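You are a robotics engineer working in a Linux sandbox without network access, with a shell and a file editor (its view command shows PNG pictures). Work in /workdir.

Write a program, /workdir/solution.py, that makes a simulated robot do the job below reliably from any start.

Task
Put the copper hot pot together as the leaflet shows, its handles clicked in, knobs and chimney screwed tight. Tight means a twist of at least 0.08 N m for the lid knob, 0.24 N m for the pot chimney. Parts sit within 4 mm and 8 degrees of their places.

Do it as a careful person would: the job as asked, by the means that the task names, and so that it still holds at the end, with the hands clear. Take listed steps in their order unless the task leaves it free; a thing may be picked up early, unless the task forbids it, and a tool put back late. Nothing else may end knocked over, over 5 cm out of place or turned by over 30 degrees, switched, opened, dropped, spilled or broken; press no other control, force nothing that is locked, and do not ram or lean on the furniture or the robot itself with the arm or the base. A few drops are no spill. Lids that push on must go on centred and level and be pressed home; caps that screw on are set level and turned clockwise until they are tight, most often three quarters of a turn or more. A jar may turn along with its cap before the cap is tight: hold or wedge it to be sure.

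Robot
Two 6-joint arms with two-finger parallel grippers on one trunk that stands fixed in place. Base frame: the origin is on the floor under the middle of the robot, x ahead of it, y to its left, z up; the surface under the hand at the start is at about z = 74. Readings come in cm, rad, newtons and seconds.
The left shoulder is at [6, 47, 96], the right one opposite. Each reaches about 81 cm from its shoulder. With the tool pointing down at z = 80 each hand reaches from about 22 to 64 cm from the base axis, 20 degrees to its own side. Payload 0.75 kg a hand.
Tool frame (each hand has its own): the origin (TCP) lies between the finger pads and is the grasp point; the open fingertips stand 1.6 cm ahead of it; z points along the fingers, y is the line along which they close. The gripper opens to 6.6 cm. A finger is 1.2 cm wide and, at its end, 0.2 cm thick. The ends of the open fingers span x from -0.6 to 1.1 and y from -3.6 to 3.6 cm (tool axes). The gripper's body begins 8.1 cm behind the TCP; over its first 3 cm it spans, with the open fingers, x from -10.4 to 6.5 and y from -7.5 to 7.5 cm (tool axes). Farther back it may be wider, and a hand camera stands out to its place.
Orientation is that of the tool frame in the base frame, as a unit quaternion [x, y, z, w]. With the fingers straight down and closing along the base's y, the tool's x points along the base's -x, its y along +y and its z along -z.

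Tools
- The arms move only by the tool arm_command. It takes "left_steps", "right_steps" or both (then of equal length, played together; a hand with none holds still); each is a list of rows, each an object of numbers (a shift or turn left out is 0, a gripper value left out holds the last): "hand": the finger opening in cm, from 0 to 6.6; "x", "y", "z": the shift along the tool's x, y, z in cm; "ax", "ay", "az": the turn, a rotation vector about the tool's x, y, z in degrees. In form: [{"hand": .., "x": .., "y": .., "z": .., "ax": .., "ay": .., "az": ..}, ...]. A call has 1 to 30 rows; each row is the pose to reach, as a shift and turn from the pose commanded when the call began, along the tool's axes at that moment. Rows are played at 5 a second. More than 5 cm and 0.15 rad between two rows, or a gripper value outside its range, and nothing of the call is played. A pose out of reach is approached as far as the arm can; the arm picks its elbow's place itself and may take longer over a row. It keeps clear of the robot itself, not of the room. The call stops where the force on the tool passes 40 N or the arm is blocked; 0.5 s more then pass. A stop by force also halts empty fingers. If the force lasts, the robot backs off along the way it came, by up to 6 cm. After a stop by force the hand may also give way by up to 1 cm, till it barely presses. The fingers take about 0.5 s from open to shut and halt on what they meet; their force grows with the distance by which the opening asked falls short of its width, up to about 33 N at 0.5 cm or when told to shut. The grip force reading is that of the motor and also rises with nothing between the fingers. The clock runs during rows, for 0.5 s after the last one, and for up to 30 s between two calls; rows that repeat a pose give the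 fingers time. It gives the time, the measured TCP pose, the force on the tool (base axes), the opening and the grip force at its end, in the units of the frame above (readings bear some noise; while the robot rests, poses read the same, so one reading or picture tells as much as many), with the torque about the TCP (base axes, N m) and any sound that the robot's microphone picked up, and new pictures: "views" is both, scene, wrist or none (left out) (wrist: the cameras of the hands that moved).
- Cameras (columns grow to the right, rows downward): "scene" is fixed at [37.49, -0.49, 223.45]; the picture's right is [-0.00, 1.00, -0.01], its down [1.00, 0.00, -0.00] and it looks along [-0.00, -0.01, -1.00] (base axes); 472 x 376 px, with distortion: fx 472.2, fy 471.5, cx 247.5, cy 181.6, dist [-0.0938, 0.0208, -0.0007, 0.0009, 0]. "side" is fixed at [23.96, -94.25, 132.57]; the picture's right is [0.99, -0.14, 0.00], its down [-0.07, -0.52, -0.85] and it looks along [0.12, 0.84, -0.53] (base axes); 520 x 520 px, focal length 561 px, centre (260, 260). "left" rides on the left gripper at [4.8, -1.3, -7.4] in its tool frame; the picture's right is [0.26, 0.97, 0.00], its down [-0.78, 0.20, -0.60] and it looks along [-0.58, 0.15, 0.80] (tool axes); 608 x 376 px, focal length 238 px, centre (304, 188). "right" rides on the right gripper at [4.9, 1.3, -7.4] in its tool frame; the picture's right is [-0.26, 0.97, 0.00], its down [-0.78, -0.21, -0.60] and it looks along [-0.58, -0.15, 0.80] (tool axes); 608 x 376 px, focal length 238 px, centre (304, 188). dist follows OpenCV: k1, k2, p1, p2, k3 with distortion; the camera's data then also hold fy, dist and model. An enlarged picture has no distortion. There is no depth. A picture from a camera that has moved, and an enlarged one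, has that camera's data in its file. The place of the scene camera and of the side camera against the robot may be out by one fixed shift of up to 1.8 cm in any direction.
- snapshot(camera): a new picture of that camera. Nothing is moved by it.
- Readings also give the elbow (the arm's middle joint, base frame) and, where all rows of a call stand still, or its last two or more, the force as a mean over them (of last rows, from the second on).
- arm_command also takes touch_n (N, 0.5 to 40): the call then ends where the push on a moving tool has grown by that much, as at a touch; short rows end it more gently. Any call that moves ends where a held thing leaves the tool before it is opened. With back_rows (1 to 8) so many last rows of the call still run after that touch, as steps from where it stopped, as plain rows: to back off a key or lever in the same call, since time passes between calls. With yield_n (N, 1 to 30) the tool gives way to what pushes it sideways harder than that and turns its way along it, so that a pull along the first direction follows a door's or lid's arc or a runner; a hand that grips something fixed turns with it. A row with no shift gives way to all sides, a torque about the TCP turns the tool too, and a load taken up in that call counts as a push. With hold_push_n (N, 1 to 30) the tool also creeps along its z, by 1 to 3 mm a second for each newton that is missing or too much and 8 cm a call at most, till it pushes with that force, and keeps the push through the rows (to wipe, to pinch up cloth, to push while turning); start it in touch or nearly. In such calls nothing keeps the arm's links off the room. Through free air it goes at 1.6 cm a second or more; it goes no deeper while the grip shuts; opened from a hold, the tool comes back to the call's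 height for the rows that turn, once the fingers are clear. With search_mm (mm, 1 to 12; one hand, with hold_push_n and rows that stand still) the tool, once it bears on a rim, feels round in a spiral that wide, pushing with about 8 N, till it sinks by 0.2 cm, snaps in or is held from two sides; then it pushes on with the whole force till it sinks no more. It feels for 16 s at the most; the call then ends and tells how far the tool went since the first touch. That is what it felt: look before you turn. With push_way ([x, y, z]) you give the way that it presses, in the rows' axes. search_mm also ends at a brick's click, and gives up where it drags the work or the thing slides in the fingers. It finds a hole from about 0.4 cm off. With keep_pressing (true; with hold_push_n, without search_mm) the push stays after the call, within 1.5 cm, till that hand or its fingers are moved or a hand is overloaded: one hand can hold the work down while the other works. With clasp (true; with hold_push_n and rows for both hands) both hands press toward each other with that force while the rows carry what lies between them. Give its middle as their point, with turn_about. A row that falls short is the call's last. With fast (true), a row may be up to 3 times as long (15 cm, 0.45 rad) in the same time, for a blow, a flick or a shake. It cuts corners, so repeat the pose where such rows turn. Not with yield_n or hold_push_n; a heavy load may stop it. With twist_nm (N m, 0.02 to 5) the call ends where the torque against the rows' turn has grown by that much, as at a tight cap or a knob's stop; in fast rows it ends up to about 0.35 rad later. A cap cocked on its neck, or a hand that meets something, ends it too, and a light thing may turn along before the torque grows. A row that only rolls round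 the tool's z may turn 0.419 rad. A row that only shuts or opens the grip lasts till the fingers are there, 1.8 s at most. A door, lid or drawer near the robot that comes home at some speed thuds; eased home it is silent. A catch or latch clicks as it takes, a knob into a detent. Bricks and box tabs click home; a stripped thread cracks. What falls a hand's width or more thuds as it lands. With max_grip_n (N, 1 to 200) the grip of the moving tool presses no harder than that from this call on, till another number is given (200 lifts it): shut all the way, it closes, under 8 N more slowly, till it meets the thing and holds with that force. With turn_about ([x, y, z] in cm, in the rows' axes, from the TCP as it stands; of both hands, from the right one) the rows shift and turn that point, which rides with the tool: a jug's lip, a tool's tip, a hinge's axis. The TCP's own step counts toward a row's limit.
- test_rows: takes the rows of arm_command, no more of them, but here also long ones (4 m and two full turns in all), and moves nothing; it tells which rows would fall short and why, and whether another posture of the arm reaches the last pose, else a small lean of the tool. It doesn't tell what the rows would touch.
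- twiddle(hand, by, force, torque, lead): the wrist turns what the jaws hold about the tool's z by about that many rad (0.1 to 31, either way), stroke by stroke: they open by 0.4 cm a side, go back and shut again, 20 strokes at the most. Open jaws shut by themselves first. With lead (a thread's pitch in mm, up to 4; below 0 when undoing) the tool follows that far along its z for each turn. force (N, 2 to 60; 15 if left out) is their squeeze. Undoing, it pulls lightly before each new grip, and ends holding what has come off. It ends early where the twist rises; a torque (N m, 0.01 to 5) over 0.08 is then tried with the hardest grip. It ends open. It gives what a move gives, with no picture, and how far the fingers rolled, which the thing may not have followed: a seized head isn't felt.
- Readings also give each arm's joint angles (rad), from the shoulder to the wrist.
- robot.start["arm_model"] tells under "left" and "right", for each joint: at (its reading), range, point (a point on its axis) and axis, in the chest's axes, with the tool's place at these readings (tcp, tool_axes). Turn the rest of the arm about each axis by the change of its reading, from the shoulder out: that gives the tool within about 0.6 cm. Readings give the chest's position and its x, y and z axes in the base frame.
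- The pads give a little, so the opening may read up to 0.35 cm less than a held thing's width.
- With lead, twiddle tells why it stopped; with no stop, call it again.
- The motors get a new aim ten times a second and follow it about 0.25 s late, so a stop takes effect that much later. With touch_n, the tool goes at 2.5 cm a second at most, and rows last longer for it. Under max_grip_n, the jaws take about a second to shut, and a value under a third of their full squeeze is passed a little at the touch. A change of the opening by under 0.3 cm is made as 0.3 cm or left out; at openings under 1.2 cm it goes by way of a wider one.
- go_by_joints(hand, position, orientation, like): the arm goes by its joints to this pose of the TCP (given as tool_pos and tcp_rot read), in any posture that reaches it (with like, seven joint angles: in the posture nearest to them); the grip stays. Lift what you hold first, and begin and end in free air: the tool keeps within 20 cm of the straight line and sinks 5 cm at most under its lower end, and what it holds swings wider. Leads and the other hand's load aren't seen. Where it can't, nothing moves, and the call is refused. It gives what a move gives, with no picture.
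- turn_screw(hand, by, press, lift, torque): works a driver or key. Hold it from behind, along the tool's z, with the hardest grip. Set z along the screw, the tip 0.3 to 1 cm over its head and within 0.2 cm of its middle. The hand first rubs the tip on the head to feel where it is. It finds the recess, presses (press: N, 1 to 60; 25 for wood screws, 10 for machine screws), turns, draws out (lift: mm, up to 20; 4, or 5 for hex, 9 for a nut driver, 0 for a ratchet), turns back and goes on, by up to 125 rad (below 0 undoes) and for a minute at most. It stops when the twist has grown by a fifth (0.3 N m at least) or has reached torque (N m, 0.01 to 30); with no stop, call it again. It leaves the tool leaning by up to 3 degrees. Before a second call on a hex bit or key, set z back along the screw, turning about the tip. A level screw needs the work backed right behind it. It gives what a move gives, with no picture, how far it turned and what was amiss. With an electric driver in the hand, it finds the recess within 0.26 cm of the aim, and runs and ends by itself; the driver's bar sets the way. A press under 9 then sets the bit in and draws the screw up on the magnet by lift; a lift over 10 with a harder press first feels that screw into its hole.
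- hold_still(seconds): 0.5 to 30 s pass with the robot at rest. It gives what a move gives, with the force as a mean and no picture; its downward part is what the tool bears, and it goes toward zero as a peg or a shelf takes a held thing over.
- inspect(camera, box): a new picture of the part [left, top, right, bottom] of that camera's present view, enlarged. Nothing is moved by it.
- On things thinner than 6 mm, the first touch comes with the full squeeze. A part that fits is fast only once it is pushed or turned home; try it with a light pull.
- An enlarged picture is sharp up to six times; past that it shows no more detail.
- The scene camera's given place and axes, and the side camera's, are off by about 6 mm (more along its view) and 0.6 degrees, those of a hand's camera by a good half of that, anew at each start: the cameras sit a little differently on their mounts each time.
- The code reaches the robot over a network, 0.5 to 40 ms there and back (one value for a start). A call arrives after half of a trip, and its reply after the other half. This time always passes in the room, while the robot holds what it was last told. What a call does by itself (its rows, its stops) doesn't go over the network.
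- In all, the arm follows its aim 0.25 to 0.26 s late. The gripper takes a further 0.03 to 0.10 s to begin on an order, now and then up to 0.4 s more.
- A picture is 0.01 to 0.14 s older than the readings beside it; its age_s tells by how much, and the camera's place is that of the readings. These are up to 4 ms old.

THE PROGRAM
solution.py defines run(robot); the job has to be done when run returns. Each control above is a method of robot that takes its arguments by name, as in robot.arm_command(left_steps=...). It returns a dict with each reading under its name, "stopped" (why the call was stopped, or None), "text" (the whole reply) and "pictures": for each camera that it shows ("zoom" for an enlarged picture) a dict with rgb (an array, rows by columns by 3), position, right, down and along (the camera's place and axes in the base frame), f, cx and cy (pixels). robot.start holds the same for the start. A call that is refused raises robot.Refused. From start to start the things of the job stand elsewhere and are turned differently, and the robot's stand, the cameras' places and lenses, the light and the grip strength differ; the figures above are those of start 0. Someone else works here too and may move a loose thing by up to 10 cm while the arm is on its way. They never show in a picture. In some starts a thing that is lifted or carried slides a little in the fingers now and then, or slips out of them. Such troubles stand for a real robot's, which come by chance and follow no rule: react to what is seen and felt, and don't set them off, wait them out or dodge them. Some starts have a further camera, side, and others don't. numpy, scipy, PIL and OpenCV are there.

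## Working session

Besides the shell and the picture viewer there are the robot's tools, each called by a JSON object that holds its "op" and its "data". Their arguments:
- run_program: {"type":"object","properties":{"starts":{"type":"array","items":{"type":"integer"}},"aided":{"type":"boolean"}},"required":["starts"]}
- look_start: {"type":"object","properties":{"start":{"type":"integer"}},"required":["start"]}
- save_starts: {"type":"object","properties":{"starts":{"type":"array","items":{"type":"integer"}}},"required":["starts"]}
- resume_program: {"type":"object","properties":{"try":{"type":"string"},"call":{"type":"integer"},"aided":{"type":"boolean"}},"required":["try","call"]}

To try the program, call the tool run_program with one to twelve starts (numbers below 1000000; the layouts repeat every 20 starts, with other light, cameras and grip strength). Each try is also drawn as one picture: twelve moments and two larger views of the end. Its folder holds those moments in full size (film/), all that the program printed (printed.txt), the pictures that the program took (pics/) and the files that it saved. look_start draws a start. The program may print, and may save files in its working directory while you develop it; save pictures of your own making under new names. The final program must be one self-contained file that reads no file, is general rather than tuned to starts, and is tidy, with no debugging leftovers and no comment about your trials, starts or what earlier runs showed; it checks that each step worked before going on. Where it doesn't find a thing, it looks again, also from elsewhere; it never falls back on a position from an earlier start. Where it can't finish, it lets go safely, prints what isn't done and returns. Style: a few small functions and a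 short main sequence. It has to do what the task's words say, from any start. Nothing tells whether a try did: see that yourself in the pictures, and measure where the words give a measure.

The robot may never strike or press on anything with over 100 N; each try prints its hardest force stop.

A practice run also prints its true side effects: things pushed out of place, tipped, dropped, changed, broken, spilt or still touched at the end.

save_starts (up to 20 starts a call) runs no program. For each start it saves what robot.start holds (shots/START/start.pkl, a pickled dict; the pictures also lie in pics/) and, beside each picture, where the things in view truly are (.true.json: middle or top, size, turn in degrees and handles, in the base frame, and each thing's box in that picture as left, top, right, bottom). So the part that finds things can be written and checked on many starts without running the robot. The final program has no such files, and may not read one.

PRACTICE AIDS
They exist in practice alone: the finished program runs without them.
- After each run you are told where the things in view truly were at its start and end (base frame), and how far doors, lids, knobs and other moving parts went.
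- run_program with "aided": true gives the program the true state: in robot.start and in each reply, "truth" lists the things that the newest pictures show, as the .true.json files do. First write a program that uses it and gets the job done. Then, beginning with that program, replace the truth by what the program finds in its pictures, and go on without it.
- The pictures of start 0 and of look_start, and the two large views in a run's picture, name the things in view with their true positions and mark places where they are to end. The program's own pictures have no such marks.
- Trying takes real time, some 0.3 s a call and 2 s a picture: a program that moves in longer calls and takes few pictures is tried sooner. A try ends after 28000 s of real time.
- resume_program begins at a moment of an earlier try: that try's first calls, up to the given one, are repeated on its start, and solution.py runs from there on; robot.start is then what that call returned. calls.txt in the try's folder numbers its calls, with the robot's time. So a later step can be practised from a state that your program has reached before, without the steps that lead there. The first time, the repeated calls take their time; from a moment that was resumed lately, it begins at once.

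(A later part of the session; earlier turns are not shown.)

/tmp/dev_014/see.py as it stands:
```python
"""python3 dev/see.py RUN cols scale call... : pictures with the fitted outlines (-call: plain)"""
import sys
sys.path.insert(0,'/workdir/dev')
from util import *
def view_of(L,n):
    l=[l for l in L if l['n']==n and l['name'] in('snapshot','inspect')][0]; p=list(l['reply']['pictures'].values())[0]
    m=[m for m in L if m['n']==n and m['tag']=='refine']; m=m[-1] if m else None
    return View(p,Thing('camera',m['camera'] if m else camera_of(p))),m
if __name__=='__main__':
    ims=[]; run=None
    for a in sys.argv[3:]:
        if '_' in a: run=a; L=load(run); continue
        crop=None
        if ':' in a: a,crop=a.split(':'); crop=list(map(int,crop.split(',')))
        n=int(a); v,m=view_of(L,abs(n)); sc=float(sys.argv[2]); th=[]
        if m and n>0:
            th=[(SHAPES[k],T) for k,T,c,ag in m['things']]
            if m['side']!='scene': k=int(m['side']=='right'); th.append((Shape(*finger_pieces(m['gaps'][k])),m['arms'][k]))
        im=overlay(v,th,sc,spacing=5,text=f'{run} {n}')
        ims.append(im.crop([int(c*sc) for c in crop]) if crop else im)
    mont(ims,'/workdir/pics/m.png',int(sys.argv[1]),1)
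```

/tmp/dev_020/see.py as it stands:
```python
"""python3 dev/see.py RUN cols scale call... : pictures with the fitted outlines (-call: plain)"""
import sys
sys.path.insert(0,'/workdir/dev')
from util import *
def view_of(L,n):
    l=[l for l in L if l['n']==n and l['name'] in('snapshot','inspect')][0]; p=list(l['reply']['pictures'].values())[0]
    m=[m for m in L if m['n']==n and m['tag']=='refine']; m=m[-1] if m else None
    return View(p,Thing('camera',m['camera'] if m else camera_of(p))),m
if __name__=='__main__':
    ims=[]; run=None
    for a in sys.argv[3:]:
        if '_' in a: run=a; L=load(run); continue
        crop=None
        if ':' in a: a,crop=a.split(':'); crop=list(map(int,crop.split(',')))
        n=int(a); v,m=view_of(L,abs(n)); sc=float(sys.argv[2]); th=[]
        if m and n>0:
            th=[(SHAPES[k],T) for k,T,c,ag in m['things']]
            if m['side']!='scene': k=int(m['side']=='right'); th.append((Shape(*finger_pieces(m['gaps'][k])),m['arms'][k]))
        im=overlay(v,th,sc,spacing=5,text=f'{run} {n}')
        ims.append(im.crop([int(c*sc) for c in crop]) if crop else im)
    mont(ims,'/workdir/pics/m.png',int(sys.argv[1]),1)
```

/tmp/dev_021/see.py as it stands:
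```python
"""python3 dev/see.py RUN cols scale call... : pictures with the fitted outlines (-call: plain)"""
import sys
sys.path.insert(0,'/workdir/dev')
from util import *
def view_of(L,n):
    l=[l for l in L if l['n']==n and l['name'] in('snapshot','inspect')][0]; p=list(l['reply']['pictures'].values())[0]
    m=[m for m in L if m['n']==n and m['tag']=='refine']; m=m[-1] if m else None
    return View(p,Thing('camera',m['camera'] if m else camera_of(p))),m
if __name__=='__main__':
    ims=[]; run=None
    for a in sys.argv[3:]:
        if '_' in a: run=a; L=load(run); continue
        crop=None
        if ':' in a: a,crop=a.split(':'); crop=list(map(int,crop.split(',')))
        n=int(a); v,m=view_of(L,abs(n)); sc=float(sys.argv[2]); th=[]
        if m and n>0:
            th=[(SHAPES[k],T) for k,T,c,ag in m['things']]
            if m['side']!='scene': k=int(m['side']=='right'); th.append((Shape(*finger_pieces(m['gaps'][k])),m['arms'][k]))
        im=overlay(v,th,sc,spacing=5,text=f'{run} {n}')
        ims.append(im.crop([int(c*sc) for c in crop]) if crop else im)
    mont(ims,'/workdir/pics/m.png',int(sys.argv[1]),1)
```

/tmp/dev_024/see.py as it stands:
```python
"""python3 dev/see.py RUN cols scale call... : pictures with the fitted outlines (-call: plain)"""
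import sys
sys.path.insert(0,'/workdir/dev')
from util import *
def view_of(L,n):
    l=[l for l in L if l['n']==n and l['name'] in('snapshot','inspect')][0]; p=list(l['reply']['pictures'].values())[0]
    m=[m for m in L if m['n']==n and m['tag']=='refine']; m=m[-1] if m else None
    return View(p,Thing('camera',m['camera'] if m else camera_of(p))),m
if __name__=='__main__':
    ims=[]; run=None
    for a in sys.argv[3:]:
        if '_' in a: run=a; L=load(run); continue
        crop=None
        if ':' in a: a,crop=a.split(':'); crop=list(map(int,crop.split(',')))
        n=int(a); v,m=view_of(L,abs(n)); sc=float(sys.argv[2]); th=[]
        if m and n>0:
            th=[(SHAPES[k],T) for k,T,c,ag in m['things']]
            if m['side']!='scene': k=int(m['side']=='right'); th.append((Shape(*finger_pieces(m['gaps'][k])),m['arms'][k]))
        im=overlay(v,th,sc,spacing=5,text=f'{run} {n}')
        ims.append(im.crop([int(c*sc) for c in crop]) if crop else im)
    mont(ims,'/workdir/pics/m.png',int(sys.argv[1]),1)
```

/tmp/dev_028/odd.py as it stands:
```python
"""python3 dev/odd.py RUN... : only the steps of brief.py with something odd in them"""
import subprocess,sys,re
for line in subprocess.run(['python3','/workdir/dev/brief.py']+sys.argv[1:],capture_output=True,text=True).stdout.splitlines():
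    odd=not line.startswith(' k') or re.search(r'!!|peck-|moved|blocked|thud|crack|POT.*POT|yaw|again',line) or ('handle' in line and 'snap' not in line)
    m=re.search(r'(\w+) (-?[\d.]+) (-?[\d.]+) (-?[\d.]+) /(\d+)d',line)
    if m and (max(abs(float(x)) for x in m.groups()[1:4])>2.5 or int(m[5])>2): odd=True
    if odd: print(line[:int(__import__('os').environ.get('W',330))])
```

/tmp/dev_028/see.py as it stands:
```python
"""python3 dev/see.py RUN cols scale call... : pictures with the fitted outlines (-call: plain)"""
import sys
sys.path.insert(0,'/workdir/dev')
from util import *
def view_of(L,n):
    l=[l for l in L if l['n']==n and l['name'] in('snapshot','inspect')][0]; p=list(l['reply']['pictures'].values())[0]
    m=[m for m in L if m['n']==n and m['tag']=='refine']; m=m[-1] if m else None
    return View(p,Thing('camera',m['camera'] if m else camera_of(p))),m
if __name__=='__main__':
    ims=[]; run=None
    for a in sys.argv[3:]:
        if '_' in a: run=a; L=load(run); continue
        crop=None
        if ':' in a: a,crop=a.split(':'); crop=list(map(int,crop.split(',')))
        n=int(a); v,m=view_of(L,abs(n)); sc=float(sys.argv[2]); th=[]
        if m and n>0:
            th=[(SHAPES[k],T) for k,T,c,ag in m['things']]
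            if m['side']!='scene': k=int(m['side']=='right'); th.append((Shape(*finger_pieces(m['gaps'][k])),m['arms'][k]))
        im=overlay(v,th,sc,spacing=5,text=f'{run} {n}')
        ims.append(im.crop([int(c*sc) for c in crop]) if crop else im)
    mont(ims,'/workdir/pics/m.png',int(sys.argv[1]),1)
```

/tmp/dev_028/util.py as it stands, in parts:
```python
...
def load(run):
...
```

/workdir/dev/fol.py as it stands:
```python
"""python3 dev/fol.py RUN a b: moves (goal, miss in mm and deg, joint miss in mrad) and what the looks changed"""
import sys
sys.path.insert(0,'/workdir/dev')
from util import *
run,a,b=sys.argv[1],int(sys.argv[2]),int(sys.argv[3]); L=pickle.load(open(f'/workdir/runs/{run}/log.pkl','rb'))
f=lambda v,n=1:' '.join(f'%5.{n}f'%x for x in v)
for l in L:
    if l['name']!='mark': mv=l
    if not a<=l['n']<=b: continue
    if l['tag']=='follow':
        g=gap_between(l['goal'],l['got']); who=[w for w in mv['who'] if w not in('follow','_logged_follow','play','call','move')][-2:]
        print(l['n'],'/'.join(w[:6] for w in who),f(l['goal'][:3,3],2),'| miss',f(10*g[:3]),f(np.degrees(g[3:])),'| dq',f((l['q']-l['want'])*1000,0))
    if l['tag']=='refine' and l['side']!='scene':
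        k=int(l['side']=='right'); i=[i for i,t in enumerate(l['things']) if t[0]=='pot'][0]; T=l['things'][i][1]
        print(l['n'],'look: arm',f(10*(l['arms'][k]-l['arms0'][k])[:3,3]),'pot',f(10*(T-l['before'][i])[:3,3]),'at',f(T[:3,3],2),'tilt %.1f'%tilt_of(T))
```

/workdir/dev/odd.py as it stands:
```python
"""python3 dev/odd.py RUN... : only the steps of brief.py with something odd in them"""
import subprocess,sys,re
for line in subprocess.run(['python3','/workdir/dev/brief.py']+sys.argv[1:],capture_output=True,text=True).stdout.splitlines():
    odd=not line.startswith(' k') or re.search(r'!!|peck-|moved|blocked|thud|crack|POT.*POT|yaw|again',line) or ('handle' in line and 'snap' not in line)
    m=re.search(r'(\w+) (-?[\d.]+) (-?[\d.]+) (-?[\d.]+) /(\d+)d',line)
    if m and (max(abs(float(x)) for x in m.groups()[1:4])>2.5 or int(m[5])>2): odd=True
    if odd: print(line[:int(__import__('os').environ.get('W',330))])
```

```bash
cd /workdir && W=1200 python3 dev/odd.py 032_start122 032_start118 032_start115 | cut -c1-1500
```

```text
032_start122 
 k5@221 t317 peck-(3.36) peck-(3.98) peck-(3.91) peck-(3.93) peck+(0.04) divider 0.0 -0.5 -0.2 /0d 
 k10@621 t822 POT moved@678 lid 0.3 0.2 -0.2 0.6 0.5 2.5 peck+(0.03) lid 0.3 0.5 0.7 /0d 
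 k14@1158 t1423 !!1170 the fingers do not get round the pipe!! again pot 0.54 by -0.0 -0.1 again pipe 0.86 by 0.0 -0.1 peck+(-0.03) pipe -0.1 0.2 -0.7 /1d 
 k15@1213 t1492 !!1225 the fingers do not get round the cap!! again pot 0.53 by 0.1 0.0 again cap 0.84 by 0.0 0.1 !!1241 the fingers do not get round the cap!! again pot 0.54 by 0.1 -0.2 again cap 0.83 by 0.0 0.1 peck+(-0.02) cap -0.2 0.1 -0.1 /0d
032_start118 
 k0@18 t49 POT POT pan -0.1 -0.7 -0.1 /0d 
 k8@475 t656 POT moved@525 handle -0.2 -0.1 -0.3 -0.6 1.4 -0.3 peck+(0.11) snap@549 10.0N0.3 handle -0.3 -0.3 0.0 /0d 
 k11@614 t840 peck+(0.05) S0.08 S0.05 !!698 the knob is not where it should be!! again pot 0.50 by 0.2 -0.1 S0.07 T(-0.05 0.06 0.13 0.24) knob -0.4 0.6 -0.9 /0d 
 k14@1027 t1294 moved@1043 pipe -0.0 -0.2 -0.4 -2.8 0.8 0.3 peck+(0.03) pipe 0.1 -0.0 0.4 /0d 
032_start115 
 k1@89 t142 peck-(5.56) moved@123 grate -0.4 -1.4 0.3 -11.0 3.6 0.4 peck+(0.01) grate 0.9 -1.0 0.6 /0d 
 k4@219 t303 peck-(3.39) peck+(0.05) divider 0.2 0.5 -0.0 /0d 
 k9@515 t704 moved@529 lid 0.1 -0.1 0.0 4.9 2.3 -1.5 peck-(1.33) moved@539 lid -0.2 0.2 0.0 4.2 3.1 -0.2 !!544 the left arm stopped: stopped in row 4 (left hand): the held thing lef!! again pot 0.51 by -0.3 0.4 moved@555 lid 0.3 0.4 -0.1 2.8 -4.8 6.2 !!560 the fingers closed to 1.28 cm on the lid!! again pot 0.47 by -0.3 0.4 peck+(-0.06) lid -0.3 0.5 0.3 /0d 
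```

```bash
cd /workdir && python3 dev/fol.py 032_start122 1159 1190 | cut -c1-200;python3 dev/fol.py 032_start122 1215 1226 | cut -c1-200; python3 dev/see.py 2 1.0 032_start130 422 032_start118 698 032_start115 529 539
```

```text
1159 take/travel 31.18 -14.16 98.88 | miss  -0.6  -0.5   1.5   0.1  -0.1   0.4 | dq     1    -5     1    -1     1    -7
1160 take/travel 54.79 -33.03 84.18 | miss   2.9   1.8  -2.0   0.3   0.2   0.8 | dq    -1    15   -20     7     7   -17
1161 take/travel 54.79 -33.03 83.14 | miss   3.9   2.1   2.1   0.5  -0.5   0.8 | dq    -1     5   -16     7     2   -17
1162 look: arm  -0.3  -0.6   0.0 pot  -0.1   0.1  -0.0 at 30.92 -14.06 73.90 tilt 0.0
1163 take/reach 54.82 -32.98 81.52 | miss   2.3   2.3  -3.4  -0.0   0.3   0.6 | dq     3    18   -22     2    10    -9
1164 take/reach 54.82 -32.98 81.52 | miss   2.2   2.4  -3.1  -0.0   0.3   0.7 | dq     3    18   -22     2    10   -10
1165 look: arm  -0.4   0.1  -0.0 pot   0.1  -0.0  -0.0 at 30.92 -14.06 73.90 tilt 0.1
1166 take/reach 54.84 -32.99 81.51 | miss   1.1   1.8  -1.9  -0.1   0.3   0.9 | dq     3    12   -15    -0     9   -12
1167 take/reach 54.84 -32.99 81.51 | miss   1.5   1.5  -1.5  -0.0   0.2   0.9 | dq     2    10   -14     1     6   -13
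1168 take/reach 54.84 -32.99 79.11 | miss   3.2   2.0  -0.5   0.1   0.1   1.1 | dq     1    13   -24     2    13   -18
1169 take/reach 54.84 -32.99 79.11 | miss   2.9   1.6  -0.3   0.1   0.2   1.0 | dq     0    13   -24     3    15   -18
1170 take/reach 54.84 -32.99 79.11 | miss   3.5   1.8  -0.2   0.1   0.1   0.8 | dq     1    13   -25     2    14   -15
1171 park/travel 55.18 -32.81 83.50 | miss   2.8   1.3  -1.6  -0.0   0.1   0.6 | dq     1    14   -21     0     9    -9
1172 park/travel 11.00 -27.00 105.00 | miss   1.7  -4.9   2.9   0.3  -0.0   1.0 | dq   -14   -18     3     0    10   -31
1173 park/travel 11.00 -27.00 105.00 | miss   0.8  -4.1   2.3   0.2   0.2   1.1 | dq   -13   -15     2     4    10   -32
1176 take/travel 54.83 -33.02 83.48 | miss   4.1   2.5  -1.5  -0.3   0.2   0.9 | dq     4    21   -34    -4    18   -11
1177 take/travel 54.83 -33.02 83.10 | miss   5.0   2.1   0.8   0.3   0.1   0.7 | dq    -1    17   -34     6    17   -16
1178 look: arm  -0.7  -0.4  -0.8 pot  -0.2  -0.2   0.2 at 31.02 -14.09 74.02 tilt 0.0
1179 take/reach 54.81 -33.01 81.47 | miss   2.7   3.0  -1.3   0.1   0.3   1.2 | dq     3    16   -26     3    14   -18
1180 take/reach 54.81 -33.01 81.47 | miss   1.6   2.1  -2.3   0.0   0.2   0.9 | dq     3    13   -15     1     6   -14
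1181 look: arm  -0.2  -0.1  -0.4 pot   0.0  -0.0  -0.1 at 31.02 -14.10 74.01 tilt 0.0
1182 take/reach 54.81 -33.02 81.49 | miss   0.4   1.0  -2.4  -0.2   0.4   1.0 | dq     2    11   -11    -2     8   -14
1183 take/reach 54.81 -33.02 79.09 | miss   1.3   1.1  -3.2  -0.3   0.6   1.1 | dq     2    18   -23    -2    16   -15
1184 take/reach 54.81 -33.02 79.09 | miss   2.1   1.6  -2.3   0.0   0.1   0.8 | dq     2    12   -15     1     3   -13
1185 take/reach 54.81 -33.02 79.09 | miss   2.2   1.1  -2.1   0.0   0.1   0.8 | dq     1    12   -15     1     4   -14
1187 fetch/lift 54.99 -32.97 81.96 | miss   3.0   2.0  -3.2   0.1   0.2   1.0 | dq     1    19   -23     3     8   -18
1188 look: arm  -0.0   0.0  -0.1 pot   0.0   0.0  -0.0 at 31.02 -14.10 74.01 tilt 0.0
1189 lower_/travel 55.34 -32.77 87.28 | miss   3.6   2.4  -3.0   0.1   0.2   0.9 | dq     2    20   -26     2     8   -15
1190 lower_/travel 31.33 -14.32 101.87 | miss   1.2   0.5  -0.7   0.0   0.1   1.2 | dq    -3     5    -5     3     1   -23
1215 take/travel 52.38 -43.11 83.56 | miss   4.2   2.7  -2.0   0.3   0.3   1.0 | dq     3    19   -26     6    12   -18
1216 take/travel 52.38 -43.11 82.08 | miss   3.5   1.5  -1.1   0.1   0.3   0.7 | dq     2    15   -24     3    14   -13
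1217 look: arm   0.5   0.2   0.0 pot  -0.1   0.1   0.0 at 31.02 -14.00 73.99 tilt 0.1
1218 take/reach 52.35 -43.11 80.48 | miss   3.6   1.6  -0.7   0.1   0.3   0.9 | dq     2    15   -24     2    15   -14
1219 take/reach 52.35 -43.11 80.48 | miss   3.0   1.2  -1.9   0.0   0.2   0.9 | dq     2    14   -18     0     7   -13
1220 look: arm   0.2  -0.1   0.6 pot   0.0  -0.0   0.1 at 31.03 -14.01 74.00 tilt 0.1
1221 take/reach 52.35 -43.11 80.45 | miss   3.4   1.1  -0.9  -0.0   0.3   0.6 | dq     2    14   -23    -0    14    -8
1222 take/reach 52.35 -43.11 80.45 | miss   3.3   1.1  -0.8  -0.0   0.3   0.6 | dq     2    14   -23    -0    14    -8
1223 take/reach 52.35 -43.11 78.05 | miss   4.0   1.4  -1.4   0.1   0.3   0.8 | dq     1    16   -26     2    14   -13
1224 take/reach 52.35 -43.11 78.05 | miss   3.4   1.4  -1.4   0.1   0.3   0.8 | dq     2    15   -22     2    12   -13
1225 take/reach 52.35 -43.11 78.05 | miss   3.3   1.4  -1.3   0.1   0.3   0.8 | dq     2    14   -22     2    12   -13
```

View /workdir/pics/m.png

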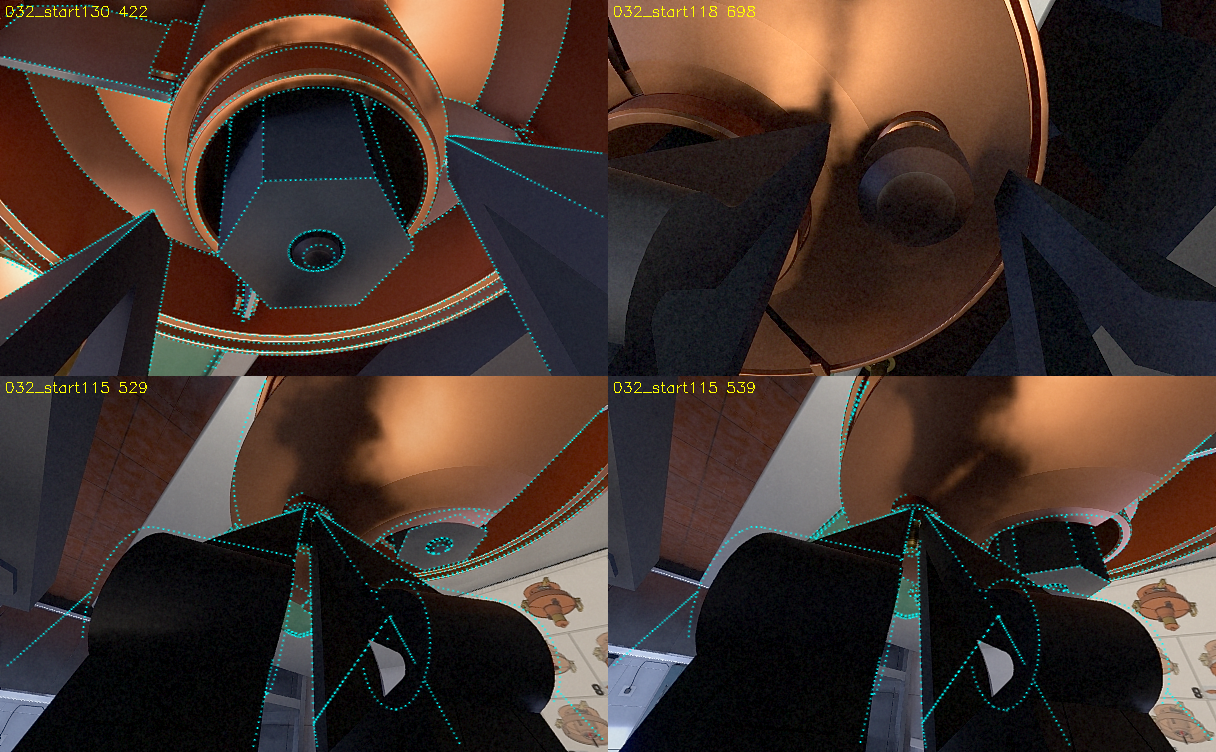

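```bash
cd /workdir && cat > dev/drift.py <<'E'
import sys,glob
sys.path.insert(0,'/workdir/dev')
from util import *
for run in sys.argv[1:]:
    L=pickle.load(open(f'/workdir/runs/{run}/log.pkl','rb')); rows={'left':[],'right':[]}; sw=[]
    for l in L:
        if l['name']!='mark': mv=l
        if l['name']=='go_by_joints': sw.append((l['n'],l['args']['hand'][0]))
        if l['tag']=='follow' and 'reach' in mv['who'] and ('take' in mv['who'] or 'line_up' in mv['who']): rows[l['side']].append(np.r_[l['n'],(l['q']-l['want'])*1000])
    print(run,sw)
    for s,r in rows.items():
        r=np.array(r)
        for part in np.array_split(r,6): print('  ',s[0],int(part[0,0]),np.round(np.median(part[:,1:],0)).astype(int),end='')
        print()
E
python3 dev/drift.py 032_start122 032_start130 032_start118 032_start112 032_start131
```

```text
032_start122 [(1, 'l'), (2, 'r')]
   l 49 [ 0  0  0  1 -1  1]   l 412 [ 0 -1  4  0 -1  0]   l 509 [ 0  3 -1  0  1  1]   l 609 [ 0  1  2 -1 -1  2]   l 684 [ 0  2 -2  1 -1 -1]   l 717 [ 1  1 -1 -3 -2  4]
   r 21 [ 1  0 -1  0  2  1]   r 209 [ 7  0 -4 12  1 -2]   r 283 [ 1  0 -1  2 -1 -2]   r 538 [ 0 -1  4  1 -1 -6]   r 1060 [  1  11 -14   1   6 -14]   r 1221 [  1  11 -19   2   9 -16]
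032_start130 [(1, 'l'), (2, 'r'), (355, 'l'), (433, 'r')]
   l 22 [  0   5 -10  -4   5   0]   l 40 [ 0  0 -1  3  1 -8]   l 52 [ 1 -1  3 -2 -3  3]   l 58 [ 0  1 -1 -5  3  3]   l 348 [ 0  4 -1 -3  1  3]   l 382 [ 1  4 -1  0  1  3]
   r 85 [ 2 -2  1 -3 -1  0]   r 124 [-1 -1  2 -2 -1  0]   r 175 [ 0  0  0 -1  4  0]   r 216 [ 0 -1  1 -1  1  0]   r 275 [ 0 -1 -2  0  4  0]   r 327 [ 1 15 -5 -2  3 -1]
032_start118 [(1, 'l'), (2, 'r')]
   l 21 [ 0  2  1  1  0 -1]   l 103 [0 1 0 0 0 2]   l 369 [ 0  1  1 -1  1 -1]   l 518 [ 0  1  0 -1  1  2]   l 576 [-1  1  1 -1  0  3]   l 632 [-1  0  4 -2 -4  3]
   r 134 [ 1  1  0 -2  2  4]   r 201 [ 0 -1  2 -1 -1  1]   r 274 [ 0  0 -1 -1  2  1]   r 346 [0 0 1 0 1 1]   r 417 [1 1 1 0 1 0]   r 1037 [ 1  0  3 -3 -2  1]
032_start112 [(1, 'l'), (2, 'r')]
   l 50 [-1  1 -1 -3  4 -2]   l 379 [ 0  0  1 -1  0 -1]   l 493 [-1  1  0 -1  2  1]   l 526 [-1  2 -2  1  3 -2]   l 588 [ 0  1  0 -1  1  0]   l 766 [ 0 -5  4  0  4  5]
   r 21 [ 0  3 -3 -1  1  0]   r 126 [ 1  1  0 -1  0  1]   r 201 [ 1  0  2 -2  0  2]   r 295 [ 1  1  0 -3  1  2]   r 562 [ 0  2 -2 -1  2  0]   r 1039 [ 0  4 -7  0  5 -2]
032_start131 [(1, 'l'), (2, 'r')]
   l 50 [ 0  1 -1  0  2  2]   l 340 [ 1  0  0 -1  1  1]   l 436 [ 0  2 -3  0 -1  0]   l 482 [-1  2 -1  1  0 -1]   l 555 [ 0  0  1  1 -1  1]   l 575 [ 0 -1  3  1 -1  3]
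   r 21 [ 1  1  0 -1  1  0]   r 135 [ 0  1  0 -1  0  0]   r 205 [-1  0  0  0  1 -2]   r 297 [ 0  0  1 -1  2  0]   r 700 [ 0  2 -1  1  0  0]   r 1003 [ 0  0  0  1 -1 -3]
```

```bash
cd /workdir && cat dev/util.py | head -70; cat dev/bias.py; nproc; ls runs | tr '\n' ' ' | tail -c 900
```

```text
import os
os.environ['OMP_NUM_THREADS']='1'; os.environ['OPENBLAS_NUM_THREADS']='1'
import sys,pickle,json,glob,time
sys.path[:0]=['/workdir/dev','/workdir']
for _p in sorted(glob.glob('/workdir/dev/[a-o]_*.py')): exec(compile(open(_p).read(),_p,'exec'))
cv2.setNumThreads(1)
MARKS=[]
def mark(tag,**k): MARKS.append((tag,k))
from PIL import Image, ImageDraw
from mont import mont
np.set_printoptions(precision=2,suppress=True,linewidth=170)
def overlay(v,things,scale=2,occ=(),spacing=3,text='',gamma=.7,colour=(0,255,255)):
    """things, occ: lists of (shape, T)"""
    im=cv2.resize((255*(v.rgb/255.)**gamma).astype(np.uint8),None,fx=scale,fy=scale,interpolation=cv2.INTER_CUBIC)
    solids=[v.solid(*a) for a in list(things)+list(occ)]
    for sh,T in things:
        m=v.outline(sh,T,solids,spacing)
        for u in v.project(apply(T,m[:,0])): cv2.circle(im,tuple(np.round(((u+.5)*scale-.5)*16).astype(int)),int(5*scale),colour,-1,cv2.LINE_AA,4)
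    cv2.putText(im,str(text),(4,16),0,.5,(255,255,0),1)
    return Image.fromarray(im)
NAMES={'copper hot pot':'pot','ash pan':'pan','fire grate':'grate','charcoal stick':'charcoal','broth divider':'divider','half lid':'lid','draught pipe':'pipe','damper cap':'cap','loop handle':'handle','lid knob':'knob','pot chimney':'chimney'}
def truth_pose(t):
    n=NAMES[t['name']]; T=at(*t['centre'][:2],t['foot_top_z'][0],t['yaw'])
    if n=='lid': T=T@at(0,5.02)
    if n=='handle': T=T@at(yaw=90)
    return n,T
def truth_things(s):
    seen={}
    for f in glob.glob(f'/workdir/shots/{s%20}/pics/*.true.json'):
        for t in json.load(open(f))['things']: seen[t['name'],tuple(t['centre'])]=t
    return [truth_pose(seen[k]) for k in sorted(seen)]
class Lazy(dict):
    def __getitem__(s,k):
        if k=='rgb' and s.get('rgb') is None: return np.array(Image.open(s['file']).convert('RGB'))
        return dict.__getitem__(s,k)
def load(run):
    L=pickle.load(open(f'/workdir/runs/{run}/log.pkl','rb'))
    files=sorted(glob.glob(f'/workdir/runs/{run}/pics/*.png'),key=lambda f:int(os.path.basename(f).split('_')[0]))
    need=[(l,c) for l in L[1:] for c in (l.get('reply',{}).get('pictures') or {})]
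    later=files[len(files)-len(need):]
    for (l,c),f in zip(need,later):
        p=l['reply']['pictures'][c]=Lazy(l['reply']['pictures'][c],file=f)
        if p.get('rgb') is not None and p['rgb'].ndim<3: p['rgb']=cv2.imdecode(p['rgb'],1)
    P=L[0]['reply'].get('pictures') or {}
    for c in P: P[c]=Lazy(P[c],file=f'/workdir/runs/{run}/pics/000_{c}.png',rgb=None)
    return L
class Stub:
    def __init__(s,start): s.start=start
"""python3 dev/bias.py PREFIX... [-v kind]: error of the estimate at the last line-up look, in the hand's heading frame (mm)"""
import sys
sys.path.insert(0,'/workdir/dev')
from util import *
from collections import defaultdict
args=sys.argv[1:]; verbose=args[args.index('-v')+1:] if '-v' in args else []; args=args[:args.index('-v')] if verbose else args
R=defaultdict(list)
for run in sorted(r for p in args for r in glob.glob(f'runs/{p}*')):
    L=pickle.load(open(run+'/log.pkl','rb')); first=True; sunk=False
    for l in L:
        if l['name'] in('inspect','snapshot'): pic=l
        if l['tag']=='checkpoint': first=True
        if l['tag']=='refine' and 'line_up' in pic['who'] and 'lower_in' in pic['who']: ref,rp=l,pic
        if l['name']=='arm_command' and 'line_up' in l['who']: mv=l
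        if l['tag']=='peck':
            side=ref['side']; k,T,c,g=[x for x in ref['things'] if x[2]==side][0]; P=[x for x in ref['things'] if x[0]=='pot'][0]
            tr=(rp['reply'].get('truth') or [])+(mv['reply'].get('truth') or []); m=apply(T,SHAPES[k].middle)
            pot=[t for t in tr if 'hot pot' in t['name']]; ts=[t for t in tr if NAMES.get(t['name'])==k]
            if pot and ts:
                t=min(ts,key=lambda t:norm(np.array(t['centre'])-m)); A=ref['arms'][side=='right']; H=at(yaw=yaw_of(A@pose(turn=(0,180,0))))[:3,:3]
                e=(m-P[1][:3,3])-(np.array(t['centre'])-(*pot[0]['centre'][:2],74))
                ez=apply(T,(0,0,SHAPES[k].middle[2]))[2]-P[1][2,3]-(np.mean(t['foot_top_z'])-74)
                R[k].append((*(10*e@H)[:2],10*ez,l['down'],first))
                if k in verbose: print(run[5:],l['n'],'+' if l['down'] else '-','err',np.round(R[k][-1][:3],1),'pitch %.0f'%(180-tilt_of(A)),'tilt %.1f/%d'%(tilt_of(T),t['tilt']),'ag %.2f %.2f'%(g or 0,P[3] or 0))
            first=False
for k,a in R.items():
    a=np.array(a); f=a[a[:,4]>0]; print(f'{k:9s} n{len(f)} first-try fails {int((f[:,3]==0).sum())} mean',f[:,:3].mean(0),'sd',f[:,:3].std(0))
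2
9_start6 009_start7 009_start8 009_start9 010_start10 010_start11 010_start12 010_start13 010_start14 010_start15 010_start16 010_start17 010_start18 010_start19 011_start0 011_start10 011_start16 011_start3 012_start0 012_start10 012_start16 013_start1 013_start12 013_start19 013_start4 014_start1 014_start12 014_start19 014_start4 015_start12 016_start1 016_start12 016_start19 016_start4 017_start4 018_start4 019_start4 020_start4 021_start4 022_start4 023_start4 024_start100 024_start101 024_start102 024_start103 024_start104 024_start105 024_start106 024_start107 024_start108 024_start109 024_start110 024_start111 025_start100 026_start110 027_start100 028_start1 028_start13 028_start5 028_start8 029_start5 030_start13 031_start5 032_start112 032_start113 032_start114 032_start115 032_start116 032_start117 032_start118 032_start119 032_start122 032_start123 032_start130 032_start131 
```

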